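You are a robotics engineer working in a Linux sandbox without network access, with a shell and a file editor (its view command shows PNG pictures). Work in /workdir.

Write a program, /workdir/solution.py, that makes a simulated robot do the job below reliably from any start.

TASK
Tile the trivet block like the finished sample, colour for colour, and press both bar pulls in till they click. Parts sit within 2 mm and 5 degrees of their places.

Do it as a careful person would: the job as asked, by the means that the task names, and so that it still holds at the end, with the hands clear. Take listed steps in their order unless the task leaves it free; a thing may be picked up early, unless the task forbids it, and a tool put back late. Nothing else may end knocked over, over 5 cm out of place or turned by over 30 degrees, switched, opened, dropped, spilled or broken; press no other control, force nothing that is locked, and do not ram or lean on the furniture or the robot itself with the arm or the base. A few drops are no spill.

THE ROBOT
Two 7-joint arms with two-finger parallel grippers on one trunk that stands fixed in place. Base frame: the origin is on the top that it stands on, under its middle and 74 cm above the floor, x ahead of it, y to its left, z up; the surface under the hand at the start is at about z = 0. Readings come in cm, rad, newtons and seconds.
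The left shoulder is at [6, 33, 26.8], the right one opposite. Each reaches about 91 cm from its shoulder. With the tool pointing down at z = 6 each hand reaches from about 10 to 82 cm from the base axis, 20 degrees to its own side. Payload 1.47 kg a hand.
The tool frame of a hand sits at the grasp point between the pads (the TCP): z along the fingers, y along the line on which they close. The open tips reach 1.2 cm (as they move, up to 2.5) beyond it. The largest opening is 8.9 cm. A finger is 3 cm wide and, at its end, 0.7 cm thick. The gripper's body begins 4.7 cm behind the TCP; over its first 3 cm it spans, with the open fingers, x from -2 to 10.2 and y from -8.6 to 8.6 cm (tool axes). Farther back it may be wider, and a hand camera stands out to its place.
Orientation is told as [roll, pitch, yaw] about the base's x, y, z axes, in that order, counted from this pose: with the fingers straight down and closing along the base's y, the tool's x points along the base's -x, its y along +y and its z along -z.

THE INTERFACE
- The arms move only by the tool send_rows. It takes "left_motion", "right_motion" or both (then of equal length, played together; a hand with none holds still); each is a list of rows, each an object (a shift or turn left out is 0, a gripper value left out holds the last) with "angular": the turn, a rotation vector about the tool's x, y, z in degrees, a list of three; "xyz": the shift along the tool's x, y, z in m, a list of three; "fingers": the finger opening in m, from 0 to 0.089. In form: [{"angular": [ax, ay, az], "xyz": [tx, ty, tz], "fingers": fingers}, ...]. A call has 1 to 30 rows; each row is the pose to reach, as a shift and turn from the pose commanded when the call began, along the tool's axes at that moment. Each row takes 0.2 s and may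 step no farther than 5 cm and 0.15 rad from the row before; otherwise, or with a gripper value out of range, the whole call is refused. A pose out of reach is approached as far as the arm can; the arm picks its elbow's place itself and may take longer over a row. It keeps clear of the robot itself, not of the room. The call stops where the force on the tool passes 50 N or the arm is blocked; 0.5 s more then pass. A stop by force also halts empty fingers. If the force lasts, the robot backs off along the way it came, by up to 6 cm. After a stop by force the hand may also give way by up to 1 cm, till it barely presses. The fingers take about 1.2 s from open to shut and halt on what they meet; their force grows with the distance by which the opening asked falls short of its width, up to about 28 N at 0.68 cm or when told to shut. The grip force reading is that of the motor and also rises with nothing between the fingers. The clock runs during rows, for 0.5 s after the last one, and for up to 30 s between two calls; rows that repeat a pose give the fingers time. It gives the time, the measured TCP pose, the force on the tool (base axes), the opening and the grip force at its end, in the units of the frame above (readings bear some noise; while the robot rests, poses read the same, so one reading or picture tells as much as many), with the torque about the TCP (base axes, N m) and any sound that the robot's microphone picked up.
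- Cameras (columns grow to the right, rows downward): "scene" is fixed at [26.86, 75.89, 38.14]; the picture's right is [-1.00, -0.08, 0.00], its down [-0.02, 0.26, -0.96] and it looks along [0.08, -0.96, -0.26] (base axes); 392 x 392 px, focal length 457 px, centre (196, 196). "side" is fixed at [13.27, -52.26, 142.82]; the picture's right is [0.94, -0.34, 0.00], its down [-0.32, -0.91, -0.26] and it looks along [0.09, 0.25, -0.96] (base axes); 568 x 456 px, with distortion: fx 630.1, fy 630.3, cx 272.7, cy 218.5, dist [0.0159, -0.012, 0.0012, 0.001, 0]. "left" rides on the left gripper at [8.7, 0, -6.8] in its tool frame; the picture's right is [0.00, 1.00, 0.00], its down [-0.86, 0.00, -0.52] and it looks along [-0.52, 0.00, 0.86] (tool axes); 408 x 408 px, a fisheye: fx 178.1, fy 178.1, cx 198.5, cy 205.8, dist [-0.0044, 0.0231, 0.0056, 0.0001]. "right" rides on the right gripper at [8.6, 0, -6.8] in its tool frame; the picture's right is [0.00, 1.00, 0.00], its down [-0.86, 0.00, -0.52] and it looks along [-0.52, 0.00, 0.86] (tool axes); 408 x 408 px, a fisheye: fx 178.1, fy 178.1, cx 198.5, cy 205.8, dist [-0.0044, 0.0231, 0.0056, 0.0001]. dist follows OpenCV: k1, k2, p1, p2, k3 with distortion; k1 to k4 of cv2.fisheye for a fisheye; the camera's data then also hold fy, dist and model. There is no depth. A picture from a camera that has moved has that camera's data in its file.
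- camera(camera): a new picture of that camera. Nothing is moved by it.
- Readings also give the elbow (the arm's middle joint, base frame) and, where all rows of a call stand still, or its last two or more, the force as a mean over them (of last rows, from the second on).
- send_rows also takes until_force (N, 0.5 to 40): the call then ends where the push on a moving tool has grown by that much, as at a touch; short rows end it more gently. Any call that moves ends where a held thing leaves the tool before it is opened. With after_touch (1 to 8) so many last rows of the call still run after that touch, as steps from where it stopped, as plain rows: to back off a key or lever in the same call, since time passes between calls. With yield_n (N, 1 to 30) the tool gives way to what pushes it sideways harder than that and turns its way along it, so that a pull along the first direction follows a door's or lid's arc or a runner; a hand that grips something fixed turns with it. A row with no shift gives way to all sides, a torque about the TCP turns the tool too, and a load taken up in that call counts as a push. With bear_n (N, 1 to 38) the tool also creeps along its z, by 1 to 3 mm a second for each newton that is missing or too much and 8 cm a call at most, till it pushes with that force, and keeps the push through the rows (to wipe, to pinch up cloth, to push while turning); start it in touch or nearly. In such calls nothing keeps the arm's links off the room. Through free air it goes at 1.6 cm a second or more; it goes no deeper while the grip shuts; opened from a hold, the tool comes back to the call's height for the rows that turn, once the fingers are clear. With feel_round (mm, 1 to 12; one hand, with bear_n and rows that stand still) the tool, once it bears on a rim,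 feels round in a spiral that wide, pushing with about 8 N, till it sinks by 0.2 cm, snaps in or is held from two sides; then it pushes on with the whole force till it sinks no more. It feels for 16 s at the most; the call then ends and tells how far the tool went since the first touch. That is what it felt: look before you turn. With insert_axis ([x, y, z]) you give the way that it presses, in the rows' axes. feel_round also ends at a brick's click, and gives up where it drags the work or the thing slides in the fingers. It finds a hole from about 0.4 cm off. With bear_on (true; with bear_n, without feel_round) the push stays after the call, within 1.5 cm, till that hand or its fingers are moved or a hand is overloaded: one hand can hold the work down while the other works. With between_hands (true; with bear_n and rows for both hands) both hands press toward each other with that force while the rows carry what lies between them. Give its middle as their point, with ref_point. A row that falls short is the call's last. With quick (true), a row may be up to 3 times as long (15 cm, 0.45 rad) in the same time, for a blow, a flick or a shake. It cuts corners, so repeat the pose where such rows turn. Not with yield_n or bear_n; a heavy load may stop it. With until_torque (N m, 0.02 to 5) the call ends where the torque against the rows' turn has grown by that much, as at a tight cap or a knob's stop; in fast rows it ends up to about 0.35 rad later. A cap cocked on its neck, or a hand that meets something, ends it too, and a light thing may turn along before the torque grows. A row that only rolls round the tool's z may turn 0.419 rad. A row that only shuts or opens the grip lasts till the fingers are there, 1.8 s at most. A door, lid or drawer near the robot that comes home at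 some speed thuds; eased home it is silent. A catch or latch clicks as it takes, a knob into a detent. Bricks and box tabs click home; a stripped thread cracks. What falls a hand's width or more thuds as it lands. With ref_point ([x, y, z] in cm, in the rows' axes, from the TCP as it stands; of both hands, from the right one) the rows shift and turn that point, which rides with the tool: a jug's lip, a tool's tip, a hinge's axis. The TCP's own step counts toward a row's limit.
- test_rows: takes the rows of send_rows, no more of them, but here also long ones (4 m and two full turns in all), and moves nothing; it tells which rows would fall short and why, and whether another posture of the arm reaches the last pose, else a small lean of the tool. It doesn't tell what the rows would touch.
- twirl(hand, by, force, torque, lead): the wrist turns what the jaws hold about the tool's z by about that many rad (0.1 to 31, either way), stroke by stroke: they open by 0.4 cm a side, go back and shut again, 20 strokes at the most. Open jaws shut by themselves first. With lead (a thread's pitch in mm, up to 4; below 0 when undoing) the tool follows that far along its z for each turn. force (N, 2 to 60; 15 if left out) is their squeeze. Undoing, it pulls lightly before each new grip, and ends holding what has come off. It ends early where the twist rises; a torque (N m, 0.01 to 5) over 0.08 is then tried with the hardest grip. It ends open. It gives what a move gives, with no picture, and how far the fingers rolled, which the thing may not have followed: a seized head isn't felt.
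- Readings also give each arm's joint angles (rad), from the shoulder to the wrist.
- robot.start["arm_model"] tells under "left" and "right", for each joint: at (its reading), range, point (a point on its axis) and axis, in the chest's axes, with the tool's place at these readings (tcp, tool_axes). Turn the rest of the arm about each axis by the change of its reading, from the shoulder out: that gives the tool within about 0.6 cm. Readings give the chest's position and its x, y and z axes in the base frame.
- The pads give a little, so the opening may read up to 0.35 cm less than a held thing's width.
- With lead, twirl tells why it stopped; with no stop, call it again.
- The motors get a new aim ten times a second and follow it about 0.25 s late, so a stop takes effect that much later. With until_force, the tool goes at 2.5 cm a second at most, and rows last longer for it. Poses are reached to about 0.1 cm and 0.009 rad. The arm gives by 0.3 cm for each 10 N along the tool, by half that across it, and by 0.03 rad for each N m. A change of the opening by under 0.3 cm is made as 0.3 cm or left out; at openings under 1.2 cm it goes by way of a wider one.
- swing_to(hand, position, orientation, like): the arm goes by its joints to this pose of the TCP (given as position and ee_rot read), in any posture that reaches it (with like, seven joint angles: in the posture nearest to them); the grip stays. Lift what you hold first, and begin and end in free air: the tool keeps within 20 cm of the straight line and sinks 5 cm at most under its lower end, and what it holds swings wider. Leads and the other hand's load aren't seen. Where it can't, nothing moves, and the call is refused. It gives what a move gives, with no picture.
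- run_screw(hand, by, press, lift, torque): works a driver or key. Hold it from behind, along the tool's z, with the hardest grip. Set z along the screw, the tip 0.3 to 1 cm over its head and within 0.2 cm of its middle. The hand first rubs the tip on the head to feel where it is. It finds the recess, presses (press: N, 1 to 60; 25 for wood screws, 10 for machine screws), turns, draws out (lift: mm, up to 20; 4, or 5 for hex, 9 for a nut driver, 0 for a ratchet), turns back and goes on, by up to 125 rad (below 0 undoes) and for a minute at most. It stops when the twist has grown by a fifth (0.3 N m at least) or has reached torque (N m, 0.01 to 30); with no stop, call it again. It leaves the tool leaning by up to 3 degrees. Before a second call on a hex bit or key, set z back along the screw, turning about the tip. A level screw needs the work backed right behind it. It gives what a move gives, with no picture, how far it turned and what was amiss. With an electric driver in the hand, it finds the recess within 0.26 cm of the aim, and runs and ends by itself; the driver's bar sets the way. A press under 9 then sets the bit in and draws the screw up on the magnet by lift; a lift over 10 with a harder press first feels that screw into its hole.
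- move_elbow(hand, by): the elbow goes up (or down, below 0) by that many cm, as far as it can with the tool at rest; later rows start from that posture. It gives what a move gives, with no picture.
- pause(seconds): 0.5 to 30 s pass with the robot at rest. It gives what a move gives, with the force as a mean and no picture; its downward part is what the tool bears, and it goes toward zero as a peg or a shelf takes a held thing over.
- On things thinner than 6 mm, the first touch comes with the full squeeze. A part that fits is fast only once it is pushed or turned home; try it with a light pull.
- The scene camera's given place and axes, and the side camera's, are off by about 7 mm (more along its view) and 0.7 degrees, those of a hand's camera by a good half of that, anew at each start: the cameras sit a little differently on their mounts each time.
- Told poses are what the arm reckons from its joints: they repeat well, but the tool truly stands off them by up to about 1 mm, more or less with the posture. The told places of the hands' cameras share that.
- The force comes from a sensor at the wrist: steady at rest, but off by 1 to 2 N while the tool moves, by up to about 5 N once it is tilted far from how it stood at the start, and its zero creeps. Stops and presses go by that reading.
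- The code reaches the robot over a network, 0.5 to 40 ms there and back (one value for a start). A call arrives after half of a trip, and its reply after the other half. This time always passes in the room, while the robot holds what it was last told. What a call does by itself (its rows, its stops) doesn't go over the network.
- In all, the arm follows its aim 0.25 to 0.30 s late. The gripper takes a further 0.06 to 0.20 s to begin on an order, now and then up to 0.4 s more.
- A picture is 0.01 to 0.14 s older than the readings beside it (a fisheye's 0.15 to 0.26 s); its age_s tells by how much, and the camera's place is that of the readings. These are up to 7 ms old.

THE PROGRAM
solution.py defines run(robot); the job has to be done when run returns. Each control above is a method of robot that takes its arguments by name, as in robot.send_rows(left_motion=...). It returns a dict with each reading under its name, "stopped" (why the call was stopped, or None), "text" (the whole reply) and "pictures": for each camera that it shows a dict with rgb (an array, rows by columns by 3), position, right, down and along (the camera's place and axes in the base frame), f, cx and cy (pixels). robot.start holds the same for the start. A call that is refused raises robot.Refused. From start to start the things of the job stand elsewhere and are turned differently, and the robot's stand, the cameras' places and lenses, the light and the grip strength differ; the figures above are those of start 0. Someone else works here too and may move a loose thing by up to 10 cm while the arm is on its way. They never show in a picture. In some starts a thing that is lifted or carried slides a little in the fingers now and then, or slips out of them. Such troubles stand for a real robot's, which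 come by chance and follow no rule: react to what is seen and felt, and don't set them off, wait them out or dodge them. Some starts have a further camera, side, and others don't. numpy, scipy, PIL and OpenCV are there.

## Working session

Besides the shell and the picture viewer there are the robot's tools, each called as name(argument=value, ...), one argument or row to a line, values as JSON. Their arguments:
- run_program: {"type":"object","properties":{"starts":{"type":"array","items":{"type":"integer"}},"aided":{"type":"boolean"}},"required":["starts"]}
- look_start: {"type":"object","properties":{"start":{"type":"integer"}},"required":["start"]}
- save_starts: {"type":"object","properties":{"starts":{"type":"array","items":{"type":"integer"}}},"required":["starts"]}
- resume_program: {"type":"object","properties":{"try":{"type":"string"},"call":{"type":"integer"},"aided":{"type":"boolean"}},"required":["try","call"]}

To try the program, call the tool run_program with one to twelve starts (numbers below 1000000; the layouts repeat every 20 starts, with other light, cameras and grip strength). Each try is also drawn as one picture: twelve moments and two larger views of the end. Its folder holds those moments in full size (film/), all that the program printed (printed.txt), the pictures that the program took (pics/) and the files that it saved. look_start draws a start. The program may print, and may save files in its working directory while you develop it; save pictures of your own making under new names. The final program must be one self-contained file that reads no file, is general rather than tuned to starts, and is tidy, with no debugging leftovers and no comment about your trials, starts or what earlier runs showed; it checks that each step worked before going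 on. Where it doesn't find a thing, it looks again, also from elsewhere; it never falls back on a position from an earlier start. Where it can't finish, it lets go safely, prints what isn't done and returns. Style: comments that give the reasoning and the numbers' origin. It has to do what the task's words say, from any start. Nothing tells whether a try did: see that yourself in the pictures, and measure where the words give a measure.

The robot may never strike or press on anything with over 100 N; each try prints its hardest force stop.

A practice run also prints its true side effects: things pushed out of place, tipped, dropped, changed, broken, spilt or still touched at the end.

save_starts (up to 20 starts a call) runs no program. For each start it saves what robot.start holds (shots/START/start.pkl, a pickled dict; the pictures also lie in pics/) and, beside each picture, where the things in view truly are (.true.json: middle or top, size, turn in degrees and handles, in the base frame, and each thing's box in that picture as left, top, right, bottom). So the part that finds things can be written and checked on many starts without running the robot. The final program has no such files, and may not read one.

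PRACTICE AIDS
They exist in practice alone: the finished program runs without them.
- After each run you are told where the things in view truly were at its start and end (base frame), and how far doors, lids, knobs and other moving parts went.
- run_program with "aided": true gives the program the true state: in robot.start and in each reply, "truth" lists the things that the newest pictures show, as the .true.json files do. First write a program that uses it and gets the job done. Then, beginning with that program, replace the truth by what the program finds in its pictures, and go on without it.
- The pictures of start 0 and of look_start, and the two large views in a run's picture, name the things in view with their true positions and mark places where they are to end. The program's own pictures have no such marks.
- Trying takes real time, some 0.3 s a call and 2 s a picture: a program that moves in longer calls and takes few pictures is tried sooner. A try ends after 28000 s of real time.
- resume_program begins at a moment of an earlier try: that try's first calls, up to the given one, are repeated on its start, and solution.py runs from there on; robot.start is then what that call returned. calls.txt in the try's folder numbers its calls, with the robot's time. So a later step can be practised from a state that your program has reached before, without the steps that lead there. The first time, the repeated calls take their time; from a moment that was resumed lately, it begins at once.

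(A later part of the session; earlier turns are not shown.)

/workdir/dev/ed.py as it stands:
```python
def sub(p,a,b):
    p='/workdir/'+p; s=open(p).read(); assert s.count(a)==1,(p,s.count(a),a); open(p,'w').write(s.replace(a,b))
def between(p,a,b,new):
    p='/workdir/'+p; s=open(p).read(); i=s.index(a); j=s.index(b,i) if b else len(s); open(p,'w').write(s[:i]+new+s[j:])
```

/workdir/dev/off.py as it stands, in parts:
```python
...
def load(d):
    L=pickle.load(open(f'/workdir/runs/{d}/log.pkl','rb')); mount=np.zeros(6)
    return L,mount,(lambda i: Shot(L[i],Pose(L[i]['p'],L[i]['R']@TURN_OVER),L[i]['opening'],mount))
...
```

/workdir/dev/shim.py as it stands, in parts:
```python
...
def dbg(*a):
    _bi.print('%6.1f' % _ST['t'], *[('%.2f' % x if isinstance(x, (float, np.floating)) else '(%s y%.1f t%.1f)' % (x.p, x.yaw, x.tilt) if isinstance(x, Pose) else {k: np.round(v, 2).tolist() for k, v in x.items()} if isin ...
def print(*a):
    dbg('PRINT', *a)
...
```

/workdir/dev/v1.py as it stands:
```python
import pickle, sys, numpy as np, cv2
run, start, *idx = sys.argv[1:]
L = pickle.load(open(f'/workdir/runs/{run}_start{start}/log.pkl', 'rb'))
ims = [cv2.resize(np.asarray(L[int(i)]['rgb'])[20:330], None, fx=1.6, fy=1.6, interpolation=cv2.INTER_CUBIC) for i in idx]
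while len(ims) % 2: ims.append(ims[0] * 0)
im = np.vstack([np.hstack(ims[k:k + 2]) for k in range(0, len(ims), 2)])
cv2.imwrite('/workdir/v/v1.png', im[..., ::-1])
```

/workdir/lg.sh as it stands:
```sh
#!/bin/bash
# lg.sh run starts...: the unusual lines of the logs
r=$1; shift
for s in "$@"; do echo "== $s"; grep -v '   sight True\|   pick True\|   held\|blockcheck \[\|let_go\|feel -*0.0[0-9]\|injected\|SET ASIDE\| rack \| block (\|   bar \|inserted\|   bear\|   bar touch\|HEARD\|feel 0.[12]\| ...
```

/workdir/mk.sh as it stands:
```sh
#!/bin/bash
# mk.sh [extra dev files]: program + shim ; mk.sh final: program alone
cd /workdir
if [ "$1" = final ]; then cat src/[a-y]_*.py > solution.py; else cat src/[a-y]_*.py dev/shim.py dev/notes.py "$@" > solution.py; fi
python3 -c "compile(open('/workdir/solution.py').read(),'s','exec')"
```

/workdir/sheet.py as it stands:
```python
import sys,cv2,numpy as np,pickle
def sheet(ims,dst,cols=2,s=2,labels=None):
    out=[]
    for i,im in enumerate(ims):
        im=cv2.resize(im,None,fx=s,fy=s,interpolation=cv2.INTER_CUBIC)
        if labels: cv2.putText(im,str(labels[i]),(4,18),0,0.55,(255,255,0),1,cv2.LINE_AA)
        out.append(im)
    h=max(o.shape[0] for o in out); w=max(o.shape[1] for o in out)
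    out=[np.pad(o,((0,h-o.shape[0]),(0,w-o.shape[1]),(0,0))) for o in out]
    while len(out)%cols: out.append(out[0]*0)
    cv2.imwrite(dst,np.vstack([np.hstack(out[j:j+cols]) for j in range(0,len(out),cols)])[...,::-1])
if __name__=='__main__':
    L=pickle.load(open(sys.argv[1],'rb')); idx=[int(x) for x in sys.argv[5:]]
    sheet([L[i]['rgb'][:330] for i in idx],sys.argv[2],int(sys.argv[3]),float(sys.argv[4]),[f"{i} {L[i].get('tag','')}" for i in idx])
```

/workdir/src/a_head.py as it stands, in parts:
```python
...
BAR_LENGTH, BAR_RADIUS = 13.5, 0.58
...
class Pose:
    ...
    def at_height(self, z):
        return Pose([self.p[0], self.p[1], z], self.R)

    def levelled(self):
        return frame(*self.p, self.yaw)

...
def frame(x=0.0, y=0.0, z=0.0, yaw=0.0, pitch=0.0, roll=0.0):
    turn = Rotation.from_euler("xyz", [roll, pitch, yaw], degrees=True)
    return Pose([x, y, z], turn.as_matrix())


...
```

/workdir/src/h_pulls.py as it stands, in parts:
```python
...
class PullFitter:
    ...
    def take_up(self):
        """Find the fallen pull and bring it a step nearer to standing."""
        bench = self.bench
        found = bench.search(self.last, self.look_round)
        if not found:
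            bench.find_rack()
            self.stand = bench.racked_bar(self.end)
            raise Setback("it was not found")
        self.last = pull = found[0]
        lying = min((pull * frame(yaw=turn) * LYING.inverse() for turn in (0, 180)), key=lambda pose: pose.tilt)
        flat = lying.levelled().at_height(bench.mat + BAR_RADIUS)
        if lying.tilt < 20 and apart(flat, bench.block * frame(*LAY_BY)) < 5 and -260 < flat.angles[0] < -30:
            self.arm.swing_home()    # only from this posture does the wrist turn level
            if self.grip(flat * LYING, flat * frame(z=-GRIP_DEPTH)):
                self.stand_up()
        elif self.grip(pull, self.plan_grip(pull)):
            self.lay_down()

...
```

```bash
cd /workdir/dev && cat > /tmp/e.py <<'EOF'
from ed import *
sub('src/h_pulls.py','''        flat = lying.levelled().at_height(bench.mat + BAR_RADIUS)
''','''        flat = lying.levelled().at_height(bench.mat + BAR_RADIUS) * frame(roll=2.2)    # the collars prop the posts up
''')
EOF
PYTHONPATH=. python3 /tmp/e.py && cd .. && ./mk.sh && cat > sm.sh <<'EOF'
#!/bin/bash
# sm.sh run: outcome and troubles of each try
for d in runs/$1_*; do echo -n "$(basename $d): "; grep 'PRINT\|Traceback\|MEND \|SQUARE\|NO GRIP\|SET ASIDE\|doubtful \[.the' $d/dbg.txt | sed 's/  */ /g; s/ PRINT//; s/the tile of row/r/; s/, units / u/; s/ to /-/; s/it slipped out of the fingers/SLIP/; s/the fingers did not shut on it/NOSHUT/; s/All tiles are laid.*/DONE/; s/MEND .*/MEND/' | tr '\n' ';' | cut -c1-${W:-420}; echo; done | grep -v '^$'
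EOF
chmod +x sm.sh
```

```text
(no output)
```

run_program(
  starts=[158,159,160,161,162,163,164,165,166,167,168,169],
  aided=true,
)

```text
start 158: the program ran to its end; ended at 571 s after 360 calls; force stops 0; side effects: none; picture: runs/027_start158/film.png
truly, at the start (base frame, cm): trivet block middle [27.5, -22.0, 2.6], turned -90.0 degrees; long tile middle [24.5, -46.0, 1.4], turned -89.0 degrees; square tile middle [24.5, -55.4, 1.4], turned -90.0 degrees; long tile middle [24.5, 2.0, 1.4], turned -92.0 degrees; square tile middle [24.5, 11.4, 1.4], turned -90.0 degrees; medium tile middle [30.0, -44.7, 1.4], turned -92.0 degrees; short tile middle [30.0, -54.1, 1.4], turned -91.0 degrees; medium tile middle [30.0, 0.7, 1.4], turned -88.0 degrees; short tile middle [30.0, 10.1, 1.4], turned -90.0 degrees; medium tile middle [35.5, -44.7, 1.4], turned -88.0 degrees; short tile middle [35.5, -54.1, 1.4], turned -92.0 degrees; medium tile middle [35.5, 0.7, 1.4], turned -89.0 degrees; short tile middle [35.5, 10.1, 1.4], turned -91.0 degrees; medium tile middle [41.0, -44.7, 1.4], turned -88.0 degrees; short tile middle [41.0, -54.1, 1.4], turned -91.0 degrees; medium tile middle [41.0, 0.7, 1.4], turned -92.0 degrees
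truly, at the end (base frame, cm): trivet block middle [27.5, -22.0, 2.6], turned -90.0 degrees; long tile middle [24.9, -22.0, 4.4], turned -90.0 degrees; square tile middle [27.5, -12.9, 4.4], turned -90.0 degrees; long tile middle [30.1, -16.8, 4.4], turned -90.0 degrees; square tile middle [30.1, -23.3, 4.4], turned -90.0 degrees; medium tile middle [22.3, -15.5, 4.4], turned -90.0 degrees; short tile middle [27.5, -29.8, 4.4], turned -90.0 degrees; medium tile middle [27.5, -18.1, 4.4], turned -90.0 degrees; short tile middle [22.3, -22.0, 4.4], turned -90.0 degrees; medium tile middle [30.1, -28.5, 4.4], turned -90.0 degrees; short tile middle [24.9, -29.8, 4.4], turned -89.0 degrees; medium tile middle [32.7, -20.7, 4.4], turned -90.0 degrees; short tile middle [27.5, -24.6, 4.4], turned -90.0 degrees; medium tile middle [22.3, -28.5, 4.4], turned -90.0 degrees; short tile middle [32.7, -14.2, 4.4], turned -90.0 degrees; medium tile middle [32.8, -28.5, 4.4], turned -90.0 degrees

start 159: the program ran to its end; ended at 574 s after 374 calls; force stops 0; side effects: none; picture: runs/027_start159/film.png
truly, at the start (base frame, cm): trivet block middle [27.5, -22.0, 2.6], turned -90.0 degrees; long tile middle [24.5, -46.0, 1.4], turned -89.0 degrees; square tile middle [24.5, -55.4, 1.4], turned -90.0 degrees; long tile middle [24.5, 2.0, 1.4], turned -92.0 degrees; square tile middle [24.5, 11.4, 1.4], turned -90.0 degrees; medium tile middle [30.0, -44.7, 1.4], turned -92.0 degrees; short tile middle [30.0, -54.1, 1.4], turned -91.0 degrees; medium tile middle [30.0, 0.7, 1.4], turned -88.0 degrees; short tile middle [30.0, 10.1, 1.4], turned -90.0 degrees; medium tile middle [35.5, -44.7, 1.4], turned -88.0 degrees; short tile middle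 [35.5, -54.1, 1.4], turned -92.0 degrees; medium tile middle [35.5, 0.7, 1.4], turned -89.0 degrees; short tile middle [35.5, 10.1, 1.4], turned -91.0 degrees; medium tile middle [41.0, -44.7, 1.4], turned -88.0 degrees; short tile middle [41.0, -54.1, 1.4], turned -91.0 degrees; medium tile middle [41.0, 0.7, 1.4], turned -92.0 degrees
truly, at the end (base frame, cm): trivet block middle [27.5, -22.0, 2.6], turned -90.0 degrees; long tile middle [24.9, -22.0, 4.4], turned -90.0 degrees; square tile middle [27.5, -12.9, 4.4], turned -89.0 degrees; long tile middle [30.1, -16.8, 4.4], turned -90.0 degrees; square tile middle [30.1, -23.3, 4.4], turned -91.0 degrees; medium tile middle [22.3, -15.5, 4.4], turned -90.0 degrees; short tile middle [27.5, -29.8, 4.4], turned -90.0 degrees; medium tile middle [27.5, -18.1, 4.4], turned -90.0 degrees; short tile middle [22.3, -22.0, 4.4], turned -90.0 degrees; medium tile middle [30.1, -28.5, 4.4], turned -90.0 degrees; short tile middle [25.0, -29.8, 4.4], turned -90.0 degrees; medium tile middle [32.7, -20.7, 4.4], turned -90.0 degrees; short tile middle [32.8, -14.2, 4.4], turned -90.0 degrees; medium tile middle [22.3, -28.5, 4.4], turned -90.0 degrees; short tile middle [27.5, -24.6, 4.4], turned -90.0 degrees; medium tile middle [32.7, -28.5, 4.4], turned -90.0 degrees

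start 160: the program ran to its end; ended at 647 s after 407 calls; force stops 0; side effects: none; picture: runs/027_start160/film.png
truly, at the start (base frame, cm): trivet block middle [27.5, -22.0, 2.6], turned -90.0 degrees; long tile middle [24.5, -46.0, 1.4], turned -89.0 degrees; square tile middle [24.5, -55.4, 1.4], turned -90.0 degrees; long tile middle [24.5, 2.0, 1.4], turned -92.0 degrees; square tile middle [24.5, 11.4, 1.4], turned -90.0 degrees; medium tile middle [30.0, -44.7, 1.4], turned -92.0 degrees; short tile middle [30.0, -54.1, 1.4], turned -91.0 degrees; medium tile middle [30.0, 0.7, 1.4], turned -88.0 degrees; short tile middle [30.0, 10.1, 1.4], turned -90.0 degrees; medium tile middle [35.5, -44.7, 1.4], turned -88.0 degrees; short tile middle [35.5, -54.1, 1.4], turned -92.0 degrees; medium tile middle [35.5, 0.7, 1.4], turned -89.0 degrees; short tile middle [35.5, 10.1, 1.4], turned -91.0 degrees; medium tile middle [41.0, -44.7, 1.4], turned -88.0 degrees; short tile middle [41.0, -54.1, 1.4], turned -91.0 degrees; medium tile middle [41.0, 0.7, 1.4], turned -92.0 degrees
truly, at the end (base frame, cm): trivet block middle [27.5, -22.0, 2.6], turned -90.0 degrees; long tile middle [24.9, -22.0, 4.4], turned -90.0 degrees; square tile middle [27.6, -12.9, 4.4], turned -91.0 degrees; long tile middle [30.1, -16.8, 4.4], turned -90.0 degrees; square tile middle [30.1, -23.3, 4.4], turned -90.0 degrees; medium tile middle [22.3, -15.5, 4.4], turned -90.0 degrees; short tile middle [27.5, -29.8, 4.4], turned -90.0 degrees; medium tile middle [27.5, -18.1, 4.4], turned -90.0 degrees; short tile middle [22.3, -22.0, 4.4], turned -90.0 degrees; medium tile middle [30.1, -28.5, 4.4], turned -90.0 degrees; short tile middle [24.9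, -29.8, 4.4], turned -90.0 degrees; medium tile middle [32.7, -20.7, 4.4], turned -89.0 degrees; short tile middle [32.8, -14.2, 4.4], turned -90.0 degrees; medium tile middle [22.3, -28.5, 4.4], turned -90.0 degrees; short tile middle [27.5, -24.6, 4.4], turned -90.0 degrees; medium tile middle [32.7, -28.5, 4.4], turned -90.0 degrees

start 161: the program ran to its end; ended at 569 s after 361 calls; force stops 0; side effects: none; picture: runs/027_start161/film.png
truly, at the start (base frame, cm): trivet block middle [27.5, -22.0, 2.6], turned -90.0 degrees; long tile middle [24.5, -46.0, 1.4], turned -89.0 degrees; square tile middle [24.5, -55.4, 1.4], turned -90.0 degrees; long tile middle [24.5, 2.0, 1.4], turned -92.0 degrees; square tile middle [24.5, 11.4, 1.4], turned -90.0 degrees; medium tile middle [30.0, -44.7, 1.4], turned -92.0 degrees; short tile middle [30.0, -54.1, 1.4], turned -91.0 degrees; medium tile middle [30.0, 0.7, 1.4], turned -88.0 degrees; short tile middle [30.0, 10.1, 1.4], turned -90.0 degrees; medium tile middle [35.5, -44.7, 1.4], turned -88.0 degrees; short tile middle [35.5, -54.1, 1.4], turned -92.0 degrees; medium tile middle [35.5, 0.7, 1.4], turned -89.0 degrees; short tile middle [35.5, 10.1, 1.4], turned -91.0 degrees; medium tile middle [41.0, -44.7, 1.4], turned -88.0 degrees; short tile middle [41.0, -54.1, 1.4], turned -91.0 degrees; medium tile middle [41.0, 0.7, 1.4], turned -92.0 degrees
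truly, at the end (base frame, cm): trivet block middle [27.5, -22.0, 2.6], turned -90.0 degrees; long tile middle [24.9, -22.0, 4.4], turned -90.0 degrees; square tile middle [27.5, -12.9, 4.4], turned -90.0 degrees; long tile middle [30.1, -16.8, 4.4], turned -90.0 degrees; square tile middle [30.1, -23.3, 4.4], turned -89.0 degrees; medium tile middle [22.3, -15.5, 4.4], turned -90.0 degrees; short tile middle [27.5, -29.8, 4.4], turned -90.0 degrees; medium tile middle [27.6, -18.1, 4.4], turned -90.0 degrees; short tile middle [22.3, -22.0, 4.4], turned -90.0 degrees; medium tile middle [30.1, -28.5, 4.4], turned -90.0 degrees; short tile middle [24.9, -29.8, 4.4], turned -90.0 degrees; medium tile middle [32.7, -20.7, 4.4], turned -90.0 degrees; short tile middle [32.7, -14.2, 4.4], turned -90.0 degrees; medium tile middle [22.3, -28.5, 4.4], turned -90.0 degrees; short tile middle [27.5, -24.6, 4.4], turned -90.0 degrees; medium tile middle [32.7, -28.5, 4.4], turned -90.0 degrees

start 162: the program ran to its end; ended at 1531 s after 856 calls; force stops 0; side effects: none; picture: runs/027_start162/film.png
truly, at the start (base frame, cm): trivet block middle [27.0, -20.1, 2.6], turned -90.0 degrees; long tile middle [23.9, -44.1, 1.4], turned -89.0 degrees; square tile middle [23.9, -53.5, 1.4], turned -90.0 degrees; long tile middle [24.1, 3.9, 1.4], turned -92.0 degrees; square tile middle [24.2, 13.3, 1.4], turned -90.0 degrees; medium tile middle [29.4, -42.8, 1.4], turned -92.0 degrees; short tile middle [29.4, -52.2, 1.4], turned -91.0 degrees; medium tile middle [29.6, 2.6, 1.4], turned -88.0 degrees; short tile middle [29.6, 12.0, 1.4], turned -90.0 degrees; medium tile middle [34.9, -42.8, 1.4], turned -88.0 degrees; short tile middle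 [34.9, -52.2, 1.4], turned -92.0 degrees; medium tile middle [35.1, 2.6, 1.4], turned -89.0 degrees; short tile middle [35.1, 12.0, 1.4], turned -91.0 degrees; medium tile middle [40.4, -42.9, 1.4], turned -88.0 degrees; short tile middle [40.4, -52.3, 1.4], turned -91.0 degrees; medium tile middle [40.6, 2.5, 1.4], turned -92.0 degrees
truly, at the end (base frame, cm): trivet block middle [27.0, -20.1, 2.6], turned -90.0 degrees; long tile middle [24.4, -20.1, 4.4], turned -90.0 degrees; square tile middle [27.0, -11.0, 4.4], turned -91.0 degrees; long tile middle [29.6, -14.9, 4.4], turned -90.0 degrees; square tile middle [29.6, -21.4, 4.4], turned -90.0 degrees; medium tile middle [21.9, -13.6, 4.4], turned -90.0 degrees; short tile middle [27.0, -27.9, 4.4], turned -90.0 degrees; medium tile middle [27.0, -16.2, 4.4], turned -91.0 degrees; short tile middle [21.8, -20.1, 4.4], turned -90.0 degrees; medium tile middle [29.6, -26.7, 4.4], turned -90.0 degrees; short tile middle [24.4, -27.8, 4.4], turned -90.0 degrees; medium tile middle [32.2, -18.8, 4.4], turned -90.0 degrees; short tile middle [32.2, -12.3, 4.4], turned -90.0 degrees; medium tile middle [21.8, -26.5, 4.4], turned -90.0 degrees; short tile middle [27.1, -22.7, 4.4], turned -90.0 degrees; medium tile middle [32.2, -26.6, 4.4], turned -91.0 degrees

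start 163: the program ran to its end; ended at 624 s after 399 calls; force stops 0; side effects: none; picture: runs/027_start163/film.png
truly, at the start (base frame, cm): trivet block middle [27.3, -20.9, 2.6], turned -90.0 degrees; long tile middle [24.5, -44.9, 1.4], turned -89.0 degrees; square tile middle [24.5, -54.3, 1.4], turned -90.0 degrees; long tile middle [24.2, 3.1, 1.4], turned -92.0 degrees; square tile middle [24.1, 12.5, 1.4], turned -90.0 degrees; medium tile middle [29.9, -43.6, 1.4], turned -92.0 degrees; short tile middle [30.0, -53.0, 1.4], turned -91.0 degrees; medium tile middle [29.7, 1.8, 1.4], turned -88.0 degrees; short tile middle [29.6, 11.2, 1.4], turned -90.0 degrees; medium tile middle [35.4, -43.5, 1.4], turned -88.0 degrees; short tile middle [35.5, -52.9, 1.4], turned -92.0 degrees; medium tile middle [35.2, 1.8, 1.4], turned -89.0 degrees; short tile middle [35.1, 11.2, 1.4], turned -91.0 degrees; medium tile middle [40.9, -43.5, 1.4], turned -88.0 degrees; short tile middle [41.0, -52.9, 1.4], turned -91.0 degrees; medium tile middle [40.7, 1.9, 1.4], turned -92.0 degrees
truly, at the end (base frame, cm): trivet block middle [27.3, -20.9, 2.6], turned -90.0 degrees; long tile middle [24.7, -20.9, 4.4], turned -90.0 degrees; square tile middle [27.3, -11.8, 4.4], turned -90.0 degrees; long tile middle [29.9, -15.6, 4.4], turned -90.0 degrees; square tile middle [30.0, -22.1, 4.4], turned -89.0 degrees; medium tile middle [22.1, -14.4, 4.4], turned -90.0 degrees; short tile middle [27.4, -28.6, 4.4], turned -90.0 degrees; medium tile middle [27.4, -17.0, 4.4], turned -90.0 degrees; short tile middle [22.2, -20.9, 4.4], turned -89.0 degrees; medium tile middle [29.9, -27.4, 4.4], turned -90.0 degrees; short tile middle [24.8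, -28.7, 4.4], turned -91.0 degrees; medium tile middle [32.6, -19.6, 4.4], turned -89.0 degrees; short tile middle [32.5, -13.1, 4.4], turned -90.0 degrees; medium tile middle [22.2, -27.4, 4.4], turned -90.0 degrees; short tile middle [27.4, -23.5, 4.4], turned -90.0 degrees; medium tile middle [32.6, -27.4, 4.4], turned -90.0 degrees

start 164: the program ran to its end; ended at 566 s after 375 calls; force stops 0; side effects: none; picture: runs/027_start164/film.png
truly, at the start (base frame, cm): trivet block middle [27.5, -22.0, 2.6], turned -90.0 degrees; long tile middle [24.5, -46.0, 1.4], turned -89.0 degrees; square tile middle [24.5, -55.4, 1.4], turned -90.0 degrees; long tile middle [24.5, 2.0, 1.4], turned -92.0 degrees; square tile middle [24.5, 11.4, 1.4], turned -90.0 degrees; medium tile middle [30.0, -44.7, 1.4], turned -92.0 degrees; short tile middle [30.0, -54.1, 1.4], turned -91.0 degrees; medium tile middle [30.0, 0.7, 1.4], turned -88.0 degrees; short tile middle [30.0, 10.1, 1.4], turned -90.0 degrees; medium tile middle [35.5, -44.7, 1.4], turned -88.0 degrees; short tile middle [35.5, -54.1, 1.4], turned -92.0 degrees; medium tile middle [35.5, 0.7, 1.4], turned -89.0 degrees; short tile middle [35.5, 10.1, 1.4], turned -91.0 degrees; medium tile middle [41.0, -44.7, 1.4], turned -88.0 degrees; short tile middle [41.0, -54.1, 1.4], turned -91.0 degrees; medium tile middle [41.0, 0.7, 1.4], turned -92.0 degrees
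truly, at the end (base frame, cm): trivet block middle [27.5, -22.0, 2.6], turned -90.0 degrees; long tile middle [24.9, -22.0, 4.4], turned -89.0 degrees; square tile middle [27.6, -12.9, 4.4], turned -90.0 degrees; long tile middle [30.1, -16.8, 4.4], turned -90.0 degrees; square tile middle [30.1, -23.3, 4.4], turned -90.0 degrees; medium tile middle [22.3, -15.5, 4.4], turned -90.0 degrees; short tile middle [27.5, -29.8, 4.4], turned -90.0 degrees; medium tile middle [27.5, -18.0, 4.4], turned -90.0 degrees; short tile middle [22.3, -22.0, 4.4], turned -90.0 degrees; medium tile middle [30.1, -28.5, 4.4], turned -90.0 degrees; short tile middle [24.9, -29.8, 4.4], turned -90.0 degrees; medium tile middle [32.8, -20.7, 4.4], turned -90.0 degrees; short tile middle [32.8, -14.2, 4.4], turned -90.0 degrees; medium tile middle [22.3, -28.5, 4.4], turned -90.0 degrees; short tile middle [27.5, -24.6, 4.4], turned -90.0 degrees; medium tile middle [32.8, -28.5, 4.4], turned -90.0 degrees

start 165: the program ran to its end; ended at 825 s after 487 calls; force stops 0; side effects: none; picture: runs/027_start165/film.png
truly, at the start (base frame, cm): trivet block middle [27.5, -22.0, 2.6], turned -90.0 degrees; long tile middle [24.5, -46.0, 1.4], turned -89.0 degrees; square tile middle [24.5, -55.4, 1.4], turned -90.0 degrees; long tile middle [24.5, 2.0, 1.4], turned -92.0 degrees; square tile middle [24.5, 11.4, 1.4], turned -90.0 degrees; medium tile middle [30.0, -44.7, 1.4], turned -92.0 degrees; short tile middle [30.0, -54.1, 1.4], turned -91.0 degrees; medium tile middle [30.0, 0.7, 1.4], turned -88.0 degrees; short tile middle [30.0, 10.1, 1.4], turned -90.0 degrees; medium tile middle [35.5, -44.7, 1.4], turned -88.0 degrees; short tile middle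 [35.5, -54.1, 1.4], turned -92.0 degrees; medium tile middle [35.5, 0.7, 1.4], turned -89.0 degrees; short tile middle [35.5, 10.1, 1.4], turned -91.0 degrees; medium tile middle [41.0, -44.7, 1.4], turned -88.0 degrees; short tile middle [41.0, -54.1, 1.4], turned -91.0 degrees; medium tile middle [41.0, 0.7, 1.4], turned -92.0 degrees
truly, at the end (base frame, cm): trivet block middle [27.5, -22.0, 2.6], turned -90.0 degrees; long tile middle [24.9, -22.0, 4.4], turned -90.0 degrees; square tile middle [27.5, -12.9, 4.4], turned -90.0 degrees; long tile middle [30.1, -16.8, 4.4], turned -90.0 degrees; square tile middle [30.1, -23.3, 4.4], turned -91.0 degrees; medium tile middle [22.3, -15.5, 4.4], turned -90.0 degrees; short tile middle [27.6, -29.8, 4.4], turned -90.0 degrees; medium tile middle [27.5, -18.1, 4.4], turned -90.0 degrees; short tile middle [22.3, -22.0, 4.4], turned -90.0 degrees; medium tile middle [30.1, -28.5, 4.4], turned -90.0 degrees; short tile middle [24.9, -29.8, 4.4], turned -91.0 degrees; medium tile middle [32.7, -20.7, 4.4], turned -90.0 degrees; short tile middle [27.5, -24.6, 4.4], turned -90.0 degrees; medium tile middle [32.8, -28.5, 4.4], turned -90.0 degrees; short tile middle [32.7, -14.2, 4.4], turned -90.0 degrees; medium tile middle [22.3, -28.5, 4.4], turned -90.0 degrees

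start 166: the program ran to its end; ended at 580 s after 370 calls; force stops 0; side effects: none; picture: runs/027_start166/film.png
truly, at the start (base frame, cm): trivet block middle [27.5, -22.0, 2.6], turned -90.0 degrees; long tile middle [24.5, -46.0, 1.4], turned -89.0 degrees; square tile middle [24.5, -55.4, 1.4], turned -90.0 degrees; long tile middle [24.5, 2.0, 1.4], turned -92.0 degrees; square tile middle [24.5, 11.4, 1.4], turned -90.0 degrees; medium tile middle [30.0, -44.7, 1.4], turned -92.0 degrees; short tile middle [30.0, -54.1, 1.4], turned -91.0 degrees; medium tile middle [30.0, 0.7, 1.4], turned -88.0 degrees; short tile middle [30.0, 10.1, 1.4], turned -90.0 degrees; medium tile middle [35.5, -44.7, 1.4], turned -88.0 degrees; short tile middle [35.5, -54.1, 1.4], turned -92.0 degrees; medium tile middle [35.5, 0.7, 1.4], turned -89.0 degrees; short tile middle [35.5, 10.1, 1.4], turned -91.0 degrees; medium tile middle [41.0, -44.7, 1.4], turned -88.0 degrees; short tile middle [41.0, -54.1, 1.4], turned -91.0 degrees; medium tile middle [41.0, 0.7, 1.4], turned -92.0 degrees
truly, at the end (base frame, cm): trivet block middle [27.5, -22.0, 2.6], turned -90.0 degrees; long tile middle [24.9, -22.0, 4.4], turned -90.0 degrees; square tile middle [27.5, -12.9, 4.4], turned -90.0 degrees; long tile middle [30.1, -16.8, 4.4], turned -90.0 degrees; square tile middle [30.1, -23.3, 4.4], turned -91.0 degrees; medium tile middle [22.3, -15.5, 4.4], turned -89.0 degrees; short tile middle [24.9, -14.2, 4.4], turned -90.0 degrees; medium tile middle [22.3, -28.5, 4.4], turned -90.0 degrees; short tile middle [24.9, -29.8, 4.4], turned -91.0 degrees; medium tile middle [30.1, -28.5, 4.4], turned -90.0 degrees; short tile middle [22.3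, -22.0, 4.4], turned -90.0 degrees; medium tile middle [32.7, -20.6, 4.4], turned -90.0 degrees; short tile middle [27.6, -24.6, 4.4], turned -90.0 degrees; medium tile middle [27.5, -18.1, 4.4], turned -90.0 degrees; short tile middle [32.7, -14.2, 4.4], turned -90.0 degrees; medium tile middle [32.7, -28.5, 4.4], turned -90.0 degrees

start 167: the program ran to its end; ended at 652 s after 346 calls; force stops 0; side effects: none; picture: runs/027_start167/film.png
truly, at the start (base frame, cm): trivet block middle [27.5, -22.0, 2.6], turned -90.0 degrees; long tile middle [24.5, -46.0, 1.4], turned -89.0 degrees; square tile middle [24.5, -55.4, 1.4], turned -90.0 degrees; long tile middle [24.5, 2.0, 1.4], turned -92.0 degrees; square tile middle [24.5, 11.4, 1.4], turned -90.0 degrees; medium tile middle [30.0, -44.7, 1.4], turned -92.0 degrees; short tile middle [30.0, -54.1, 1.4], turned -91.0 degrees; medium tile middle [30.0, 0.7, 1.4], turned -88.0 degrees; short tile middle [30.0, 10.1, 1.4], turned -90.0 degrees; medium tile middle [35.5, -44.7, 1.4], turned -88.0 degrees; short tile middle [35.5, -54.1, 1.4], turned -92.0 degrees; medium tile middle [35.5, 0.7, 1.4], turned -89.0 degrees; short tile middle [35.5, 10.1, 1.4], turned -91.0 degrees; medium tile middle [41.0, -44.7, 1.4], turned -88.0 degrees; short tile middle [41.0, -54.1, 1.4], turned -91.0 degrees; medium tile middle [41.0, 0.7, 1.4], turned -92.0 degrees
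truly, at the end (base frame, cm): trivet block middle [27.5, -22.0, 2.6], turned -90.0 degrees; long tile middle [24.3, -46.1, 2.4], turned -88.0 degrees; square tile middle [27.5, -12.9, 4.4], turned -90.0 degrees; long tile middle [24.5, 2.0, 1.4], turned -92.0 degrees; square tile middle [24.5, 11.4, 1.4], turned -90.0 degrees; medium tile middle [22.3, -15.5, 4.4], turned -90.0 degrees; short tile middle [24.9, -14.2, 4.4], turned -90.0 degrees; medium tile middle [27.5, -18.1, 4.4], turned -89.0 degrees; short tile middle [30.0, 10.1, 1.4], turned -90.0 degrees; medium tile middle [35.5, -44.7, 1.4], turned -88.0 degrees; short tile middle [22.3, -22.0, 4.4], turned -90.0 degrees; medium tile middle [32.7, -20.7, 4.4], turned -90.0 degrees; short tile middle [32.7, -14.2, 4.4], turned -90.0 degrees; medium tile middle [32.8, -28.5, 4.4], turned -90.0 degrees; short tile middle [21.6, -43.4, 1.4], turned -83.0 degrees; medium tile middle [22.3, -28.5, 4.4], turned -90.0 degrees

start 168: the program ran to its end; ended at 578 s after 368 calls; force stops 0; side effects: none; picture: runs/027_start168/film.png
truly, at the start (base frame, cm): trivet block middle [27.1, -20.3, 2.6], turned -89.0 degrees; long tile middle [24.3, -44.3, 1.4], turned -88.0 degrees; square tile middle [24.4, -53.7, 1.4], turned -89.0 degrees; long tile middle [23.9, 3.7, 1.4], turned -91.0 degrees; square tile middle [23.8, 13.1, 1.4], turned -89.0 degrees; medium tile middle [29.8, -43.0, 1.4], turned -91.0 degrees; short tile middle [29.9, -52.4, 1.4], turned -90.0 degrees; medium tile middle [29.4, 2.4, 1.4], turned -87.0 degrees; short tile middle [29.3, 11.8, 1.4], turned -89.0 degrees; medium tile middle [35.3, -42.9, 1.4], turned -87.0 degrees; short tile middle [35.4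, -52.3, 1.4], turned -91.0 degrees; medium tile middle [34.9, 2.5, 1.4], turned -88.0 degrees; short tile middle [34.8, 11.9, 1.4], turned -90.0 degrees; medium tile middle [40.8, -42.9, 1.4], turned -87.0 degrees; short tile middle [40.9, -52.3, 1.4], turned -90.0 degrees; medium tile middle [40.4, 2.5, 1.4], turned -91.0 degrees
truly, at the end (base frame, cm): trivet block middle [27.1, -20.3, 2.6], turned -89.0 degrees; long tile middle [24.5, -20.3, 4.4], turned -90.0 degrees; square tile middle [27.0, -11.2, 4.4], turned -90.0 degrees; long tile middle [29.7, -15.1, 4.4], turned -89.0 degrees; square tile middle [29.7, -21.5, 4.4], turned -88.0 degrees; medium tile middle [21.8, -13.9, 4.4], turned -90.0 degrees; short tile middle [27.2, -28.1, 4.4], turned -89.0 degrees; medium tile middle [27.1, -16.4, 4.4], turned -89.0 degrees; short tile middle [21.9, -20.3, 4.4], turned -89.0 degrees; medium tile middle [29.7, -26.8, 4.4], turned -89.0 degrees; short tile middle [24.5, -28.1, 4.4], turned -89.0 degrees; medium tile middle [32.3, -19.0, 4.4], turned -90.0 degrees; short tile middle [32.3, -12.5, 4.4], turned -90.0 degrees; medium tile middle [21.9, -26.9, 4.4], turned -90.0 degrees; short tile middle [27.1, -22.9, 4.4], turned -89.0 degrees; medium tile middle [32.4, -26.7, 4.4], turned -89.0 degrees

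start 169: the program ran to its end; ended at 555 s after 357 calls; force stops 0; side effects: none; picture: runs/027_start169/film.png
truly, at the start (base frame, cm): trivet block middle [27.5, -22.0, 2.6], turned -90.0 degrees; long tile middle [24.5, -46.0, 1.4], turned -89.0 degrees; square tile middle [24.5, -55.4, 1.4], turned -90.0 degrees; long tile middle [24.5, 2.0, 1.4], turned -92.0 degrees; square tile middle [24.5, 11.4, 1.4], turned -90.0 degrees; medium tile middle [30.0, -44.7, 1.4], turned -92.0 degrees; short tile middle [30.0, -54.1, 1.4], turned -91.0 degrees; medium tile middle [30.0, 0.7, 1.4], turned -88.0 degrees; short tile middle [30.0, 10.1, 1.4], turned -90.0 degrees; medium tile middle [35.5, -44.7, 1.4], turned -88.0 degrees; short tile middle [35.5, -54.1, 1.4], turned -92.0 degrees; medium tile middle [35.5, 0.7, 1.4], turned -89.0 degrees; short tile middle [35.5, 10.1, 1.4], turned -91.0 degrees; medium tile middle [41.0, -44.7, 1.4], turned -88.0 degrees; short tile middle [41.0, -54.1, 1.4], turned -91.0 degrees; medium tile middle [41.0, 0.7, 1.4], turned -92.0 degrees
truly, at the end (base frame, cm): trivet block middle [27.5, -22.0, 2.6], turned -90.0 degrees; long tile middle [24.9, -22.0, 4.4], turned -90.0 degrees; square tile middle [27.5, -12.9, 4.4], turned -90.0 degrees; long tile middle [30.1, -16.8, 4.4], turned -90.0 degrees; square tile middle [30.1, -23.3, 4.4], turned -90.0 degrees; medium tile middle [22.3, -15.5, 4.4], turned -90.0 degrees; short tile middle [27.6, -29.8, 4.4], turned -90.0 degrees; medium tile middle [27.6, -18.1, 4.4], turned -90.0 degrees; short tile middle [22.4, -22.0, 4.4], turned -90.0 degrees; medium tile middle [30.1, -28.5, 4.4], turned -90.0 degrees; short tile middle [24.9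, -29.8, 4.4], turned -89.0 degrees; medium tile middle [32.7, -20.7, 4.4], turned -89.0 degrees; short tile middle [32.7, -14.2, 4.4], turned -90.0 degrees; medium tile middle [22.4, -28.5, 4.4], turned -90.0 degrees; short tile middle [27.5, -24.6, 4.4], turned -89.0 degrees; medium tile middle [32.8, -28.5, 4.4], turned -90.0 degrees
```

```bash
cd /workdir && W=900 ./sm.sh 027; W=170 ./lg.sh 027 167 | tail -45
```

```text
027_start158:  571.5 DONE;
027_start159:  63.4 r 3 u1-1: NOSHUT; 574.4 DONE;
027_start160:  91.2 r 3 u2-4: SLIP; 126.9 SET ASIDE; 457.9 MEND; 647.2 DONE;
027_start161:  569.2 DONE;
027_start162:  313.9 r 2 u1-2: the block was not where it had been; 313.9 SET ASIDE; 471.2 MEND; 492.7 r 4 u5-5: the block was not where it had been; 492.7 SET ASIDE; 563.8 r 4 u5-5: NOSHUT; 595.1 SQUARE UP; 755.7 a pull: the block was not where it had been; 765.2 a pull: the block was not where it had been; 873.0 MEND; 937.6 a pull: the block was not where it had been;1016.6 MEND;1081.7 a pull: the block was not where it had been;1168.0 MEND;1245.3 a pull: the block was not found;1272.9 a pull: the block was not found;1316.5 a pull: the block was not where it had been;1395.2 MEND;1475.2 a pull: the block was not found;1521.6 a pull: the block was not where it had been;1521.6 Stopping: a pull could not be fitted;1530.6 Not done: the right pull;
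027_start163:  186.5 r 1 u4-5: SLIP; 203.4 r 1 u4-5: NOSHUT; 436.9 MEND; 624.3 DONE;
027_start164:  382.2 MEND; 566.5 DONE;
027_start165:  530.7 a pull: the block was not where it had been; 605.8 MEND; 666.6 a pull: the block was not where it had been; 741.7 MEND; 825.2 DONE;
027_start166:  580.1 DONE;
027_start167:  116.8 r 3 u5-6: NOSHUT; 342.8 r 2 u3-6: SLIP; 379.1 SET ASIDE; 424.1 SET ASIDE; 432.3 MEND; 460.2 SET ASIDE; 490.5 SET ASIDE; 522.3 SET ASIDE; 523.5 r 2 u3-6: SLIP; 523.5 MEND; 564.7 SET ASIDE; 596.4 SET ASIDE; 640.8 Stopping: r 2 u3-6 could not be laid; 652.0 Not done: r 2 u3-6; the tile of row 2, units 7 to 8; the tile of row 4, units 1 to 4; the tile of row 4, units 5 to 5; the tile of row 4, units 6 to 8; the left pull; the right pull;
027_start168:  386.5 MEND; 578.3 DONE;
027_start169:  554.9 DONE;
 106.9 --- row 3, 5 to 6 call 66
 116.8 pick raised Setback('the fingers did not shut on it') ([-0.03 -0.05 -0.03] y-0.0 t0.1) [0.0, -0.1, 0.4]
 116.8 PRINT row 3, 5 to 6: the fingers did not shut on it
 121.6 SEARCH 23 ([37.5 11.93 -2. ] y-0.9 t0.0) err [-0.07 -0. -0.04] dyaw 0.5 tilt 0
 332.4 --- row 2, 3 to 6 call 198
 342.8 STOPPED stopped in row 8 (right hand): the held thing left the tool; the commanded pose is now the measured one
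 342.8 PRINT row 2, 3 to 6: it slipped out of the fingers
 347.4 round 44 13.16 0.02 0.67 ([ 5.18 -0.18 0.92] y0.2 t9.3)
 363.0 SEARCH 47 ([ 5.16 -0.13 1.4 ] y0.2 t2.9) err [ 1.03 13.36 1.66] dyaw 0.7 tilt 21
 379.1 pick False ([ 0. 0. -1.6]) 3.80 2.21 err [ 1.04 13.36 1.69] dyaw 0.8 tilt 21
 389.6 sight False 48 ([ 24.44 -46.04 1.86] y-88.6 t0.1) err [-1.96 -5.54 -1.74] dyaw 1.4 tilt 21
 394.5 round 51 24.03 -3.26 0.66 ([18.74 -1.39 -0.2 ] y0.5 t23.8)
 408.1 round 54 18.74 -1.39 0.56 ([18.73 -1.36 -0.33] y-0.3 t21.6)
 408.1 SEARCH 54 ([18.73 -1.36 -0.33] y-0.3 t21.6) err [-0.1 -0.23 -0.07] dyaw 0.2 tilt 21
 424.1 pick False ([-0.03 0. -1.67]) 3.80 2.21 err [ 0.04 -0.22 -0.08] dyaw -0.1 tilt 21
 432.3 MEND ([ 24.44 -46.06 7.7 ] y-88.7 t0.1) [-17.6, -51.11, 28.29] [ 0.5 -1.6 -1.3 2.9 -1.3 1.6 -1.3]
 436.3 MENDED ([ 35.25 -16.92 32.2 ] y0.0 t0.2) [2.19, -43.71, 54.3] [ 1. -0.6 -0.4 2.2 -0.2 1.4 -2.4]
 439.8 sight False 55 ([ 24.46 -46.09 1.86] y-88.7 t0.1) err [ 0.06 -0.99 -0.84] dyaw -2.7 tilt 9
 444.8 SEARCH 58 ([23. -3.37 -1.2 ] y3.8 t9.5) err [-0.07 0.08 -0.04] dyaw 0.2 tilt 9
 460.2 pick False ([-2.04 0. -1.93]) 3.80 2.21 err [-0.01 -0.02 -0.05] dyaw -0.9 tilt 9
 470.1 sight False 59 ([ 24.47 -46. 1.86] y-88.9 t0.3) err [-0.03 -0. -1.04] dyaw 0.1 tilt 11
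 474.9 SEARCH 62 ([23.97 -3.29 -1.13] y1.1 t11.0) err [-0.09 0.02 -0.17] dyaw 0.5 tilt 11
 490.5 pick False ([ 2.95 0. -1.62]) 3.80 2.21 err [-0.04 0.04 -0.02] dyaw -0.3 tilt 11
 500.9 sight False 63 ([ 24.38 -46.06 1.86] y-88.8 t0.2) err [-0.02 0.04 -1.04] dyaw -0.8 tilt 11
 505.7 SEARCH 66 ([24.02 -3.37 -0.98] y1.9 t11.6) err [-0.07 0.07 -0.02] dyaw 0.3 tilt 11
 522.3 pick False ([-0.01 0. -1.63]) 3.80 2.21 err [-0. 0.05 -0.01] dyaw -0.9 tilt 11
 523.5 STOPPED stopped in row 5 (right hand): the held thing left the tool; the commanded pose is now the measured one
 523.5 PRINT row 2, 3 to 6: it slipped out of the fingers
 523.5 MEND ([ 24.42 -46.07 11.56] y-88.3 t0.2) [-15.1, -36.0, 47.6] [-0. -0.9 -0.7 3. -0.6 1.1 -1.7]
 527.8 MENDED ([ 35.26 -17.07 32.22] y-0.2 t0.2) [2.0, -43.7, 54.29] [ 1. -0.6 -0.4 2.2 -0.2 1.4 -2.4]
 535.3 round 69 24.06 -3.28 0.69 ([24.62 -2.42 -0.99] y-11.2 t5.4)
 549.2 round 72 24.62 -2.42 0.65 ([24.61 -2.43 -0.98] y-11.2 t2.1)
 549.2 SEARCH 72 ([24.61 -2.43 -0.98] y-11.2 t2.1) err [-0.12 -0.02 -0.02] dyaw 0.3 tilt 0
 564.7 pick False ([ 0.04 0. -1.68]) 3.80 2.21 err [ 0.01 -0.02 -0.02] dyaw 0.1 tilt 0
 575.2 sight False 73 ([ 24.46 -46.01 1.86] y-88.5 t0.2) err [-0.04 -0.11 -1.04] dyaw -0.5 tilt 11
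 580.1 SEARCH 76 ([23.83 -3.28 -1.12] y1.9 t10.7) err [-0.08 0.06 -0.16] dyaw 0.3 tilt 11
 596.4 pick False ([-1.91 0. -2.03]) 3.80 2.21 err [-0.01 0.08 -0.13] dyaw -0.5 tilt 11
 606.2 sight False 77 ([ 24.4 -46.02 1.86] y-88.8 t0.2) err [-0. -0.02 -1.04] dyaw 0.2 tilt 11
 611.2 round 80 24.00 -3.30 0.63 ([23.94 -3.38 -1.13] y1.4 t11.6)
 625.2 round 83 23.94 -3.38 0.67 ([24.01 -3.37 -1.06] y1.4 t11.3)
 625.2 SEARCH 83 ([24.01 -3.37 -1.06] y1.4 t11.3) err [-0.06 -0.02 -0.1 ] dyaw 0.8 tilt 11
 640.8 pick False ([ 2.9 0. -1.53]) 3.80 2.21 err [-0.01 -0.01 -0.02] dyaw -0.1 tilt 11
 640.8 PRINT Stopping: row 2, 3 to 6 could not be laid
 652.0 PRINT Not done: row 2, 3 to 6; the tile of row 2, units 7 to 8; the tile of row 4, units 1 to 4; the tile of row 4, units 5 to 5; the tile of row 4, units 6 to 8; 
 652.0 END calls 346 pics 84 cpu 123.52
```

```bash
cd /workdir && grep -n 'blockcheck\|block (' runs/027_start162/dbg.txt | sed 's/  */ /g' | cut -c1-140 | tr '\n' ';'; echo; sed -n '/--- pull/,$p' runs/027_start165/dbg.txt | grep 'blockcheck'; python3 - <<'EOF'
import pickle
for s in (162,165):
    L=pickle.load(open(f'/workdir/runs/027_start{s}/log.pkl','rb'))
    print(s,[(i,round(p['t']),p['tag'].split('/')[-1][:10]) for i,p in enumerate(L) if 'check_aim' in p['tag'] or 'again' in p['tag'] or (i>0 and i+1<len(L) and 'again' in L[i+1]['tag'])][:40])
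EOF
ls dev; sed -n 1,40p dev/o23.py
```

```text
2: 30.1 block ([ 26.94 -20.24 3.81] y-90.1 t0.0) [-0.28 -0.06 0.52 -0.11 0.74 0.09] [3, 2, 3, 2, 4, 2, 1, 3, 2, 2, 4, 1, 3, 2, 3, 3] [([27.0;9: 74.1 blockcheck [0.03 0.16] 0.09;16: 96.1 blockcheck [0.04 0.09] 0.14;23: 119.4 blockcheck [-0.04 0. ] 0.10;30: 143.2 blockcheck [-0.01 0.12] 0.10;37: 165.0 blockcheck [-0.07 0.28] 0.28;44: 186.9 blockcheck [0.05 0.29] 0.57;51: 213.2 blockcheck [ 0.15 -0.2 ] 0.10;58: 236.9 blockcheck [0.26 0.02] 0.09;65: 260.3 blockcheck [ 0.19 -0.11] 0.03;72: 285.0 blockcheck [0.12 0.03] 0.05;79: 310.0 blockcheck None None;94: 407.9 blockcheck [ 0.02 -0.01] 0.52;101: 433.7 blockcheck [-0.06 -0.09] 0.13;108: 454.1 blockcheck [-0.05 0.14] 0.56;117: 489.2 blockcheck None None;139: 631.2 blockcheck [-0.03 0.06] 0.31;145: 686.0 blockcheck [-0.02 0.07] 0.33;156: 750.0 blockcheck None None;159: 759.5 blockcheck None None;182: 931.9 blockcheck None None;185: 941.5 blockcheck [0.1 0.19] 0.11;203:1076.0 blockcheck None None;206:1085.5 blockcheck [0.06 0.1 ] -0.03;225:1222.8 blockcheck None None;228:1252.0 blockcheck None None;234:1310.9 blockcheck None None;253:1454.2 blockcheck None None;259:1515.8 blockcheck None None;
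 465.9    blockcheck [ 0.1 -0. ] 0.08
 525.0    blockcheck None None
 534.5    blockcheck [-0.03 -0.01] 0.15
 661.0    blockcheck None None
 670.5    blockcheck [0.03 0.02] 0.09
 795.3    blockcheck [-0.03  0.03] 0.04
162 [(37, 310, 'place'), (38, 312, 'find_block'), (39, 314, 'find_block'), (63, 489, 'place'), (64, 491, 'find_block'), (65, 493, 'find_block'), (106, 686, 'check_aim'), (120, 750, 'check_aim'), (121, 754, 'find_block'), (122, 756, 'find_block'), (123, 760, 'check_aim'), (124, 764, 'find_block'), (125, 765, 'find_block'), (150, 932, 'check_aim'), (151, 936, 'find_block'), (152, 938, 'find_block'), (153, 942, 'check_aim'), (165, 1076, 'check_aim'), (166, 1080, 'find_block'), (167, 1082, 'find_block'), (168, 1086, 'check_aim'), (184, 1223, 'check_aim'), (185, 1227, 'find_block'), (186, 1228, 'find_block'), (187, 1233, 'find_block'), (188, 1235, 'find_block'), (189, 1239, 'find_block'), (190, 1242, 'find_block'), (191, 1245, 'find_block'), (192, 1252, 'check_aim'), (193, 1256, 'find_block'), (194, 1258, 'find_block'), (195, 1262, 'find_block'), (196, 1264, 'find_block'), (197, 1268, 'find_block'), (198, 1270, 'find_block'), (199, 1273, 'find_block'), (201, 1311, 'check_aim'), (202, 1315, 'find_block'), (203, 1316, 'find_block')]
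165 [(64, 466, 'check_aim'), (78, 525, 'check_aim'), (79, 529, 'find_block'), (80, 531, 'find_block'), (81, 534, 'check_aim'), (97, 661, 'check_aim'), (98, 665, 'find_block'), (99, 667, 'find_block'), (100, 670, 'check_aim'), (112, 795, 'check_aim')]
base.py
cam.py
e1.py
e10.py
e11.py
e12.py
e2.py
e3.py
e4.py
e5.py
e6.py
e7.py
e8.py
e9.py
ed.py
edge.py
kin.py
notes.py
o1.py
o10.py
o11.py
o12.py
o13.py
o14.py
o15.py
o16.py
o17.py
o18.py
o19.py
o2.py
o20.py
o21.py
o22.py
o23.py
o24.py
o25.py
o3.py
o4.py
o5.py
o6.py
o7.py
o8.py
o9.py
off.py
pl.py
pm.py
shim.py
v1.py
x1.py
x2.py
x3.py
from off import *
import re
exec(open('pl.py').read().split('def hide_pull')[1].split('def cases')[1].split("if __name__")[0].join(['def cases','']))
for d,k,b,rack,A,B,at in cases():
    middle=np.array([*at[:2],b.p[2]-3.9]); t=time.time()
    near=np.argsort([np.linalg.norm((s.eye.p-middle+b.R[:,0]*3)[:2]) for s in A])[:4]
    ch=[Change(A[i],B[i],grid((-10,0,10),(-10,0,10),3)+middle) for i in near]
    sc,p=spot_pull(ch,middle,np.random.default_rng(0)); q=b.inverse()*p
    print(d[-3:],k,round(float(sc),2),q.p.round(1),(-q.R[:,2]).round(2),'%.1f'%(time.time()-t))
```

```bash
cd /workdir && cat dev/off.py; python3 dev/v1.py 027 162 37 106 120 185
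```

```text
import sys,pickle,glob,time,os
sys.path.insert(0,'/workdir')
src=''.join(open(f).read() for f in sorted(glob.glob('/workdir/src/[a-y]_*.py')))
exec(compile(src,'sol','exec'))
from sheet import sheet
np.set_printoptions(precision=3,suppress=True,linewidth=170)
def load(d):
    L=pickle.load(open(f'/workdir/runs/{d}/log.pkl','rb')); mount=np.zeros(6)
    return L,mount,(lambda i: Shot(L[i],Pose(L[i]['p'],L[i]['R']@TURN_OVER),L[i]['opening'],mount))
def draw(shot,items,s=2,mask=True):
    im=np.clip(shot.rgb,0,255).astype(np.uint8).copy()
    if mask: im[shot.free==0]=im[shot.free==0]//2+np.array([50,0,0],np.uint8)
    im=cv2.resize(im[:330],None,fx=s,fy=s,interpolation=cv2.INTER_CUBIC)
    for P in items:
        for u in shot.project(np.asarray(P).reshape(-1,3)):
            cv2.circle(im,(int(round((u[0]+.5)*s-.5)),int(round((u[1]+.5)*s-.5))),0 if s<3 else 1,(0,255,255),-1)
    return im
R5=[f'005_start{s}' for s in (1,2,3,5,7,8,11,12)]
def load2(d):
    L,mount,S=load(d); mount[:]=L[-1]['mount']; return L,mount,S
NAME={'square tile':1,'short tile':2,'medium tile':3,'long tile':4}
def tiles_true(l): return [(NAME[t['name']],frame(*t['centre'][:2],t['centre'][2]+.5,t['yaw']),t) for t in l['reply']['truth'] or [] if t['name'] in NAME]
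def rs(sup): return {k:round(float(v),2) for k,v in sup.items()}
class FakeArm: pass
def state(l):
    b=Bench.__new__(Bench); b.arm=FakeArm(); b.block=Pose(*l['block']); b.rack=Pose(*l['rack']); b.pockets=[]; b.pulls_home=set(); me=None
    for u,p,R,c,filled,cur,row,first in l['tiles']:
        k=Pocket(row,first,u); k.tile=Tile(u,Pose(p,R),c); k.filled=filled; b.pockets.append(k)
        if cur: me=k.tile
    t=Tiler(b); t.trace=[]; return b,t,me
def searches(d):
    L,mount,S=load2(d); groups=[]
    for i,l in enumerate(L):
        if 'search' not in l['tag']: continue
        if groups and groups[-1][-1]==i-1 and l['t']-L[i-1]['t']<2.2 and len(groups[-1])<3: groups[-1].append(i)
        else: groups.append([i])
    return L,S,[g for g in groups if len(g)>1]
def stray_truth(l,b,me):
    known=[k.tile.pose.p for k in b.pockets if k.tile is not me]
    return [t for u,p,t in tiles_true(l) if u==me.units and min(np.linalg.norm(p.p-q) for q in known)>0.6]
```

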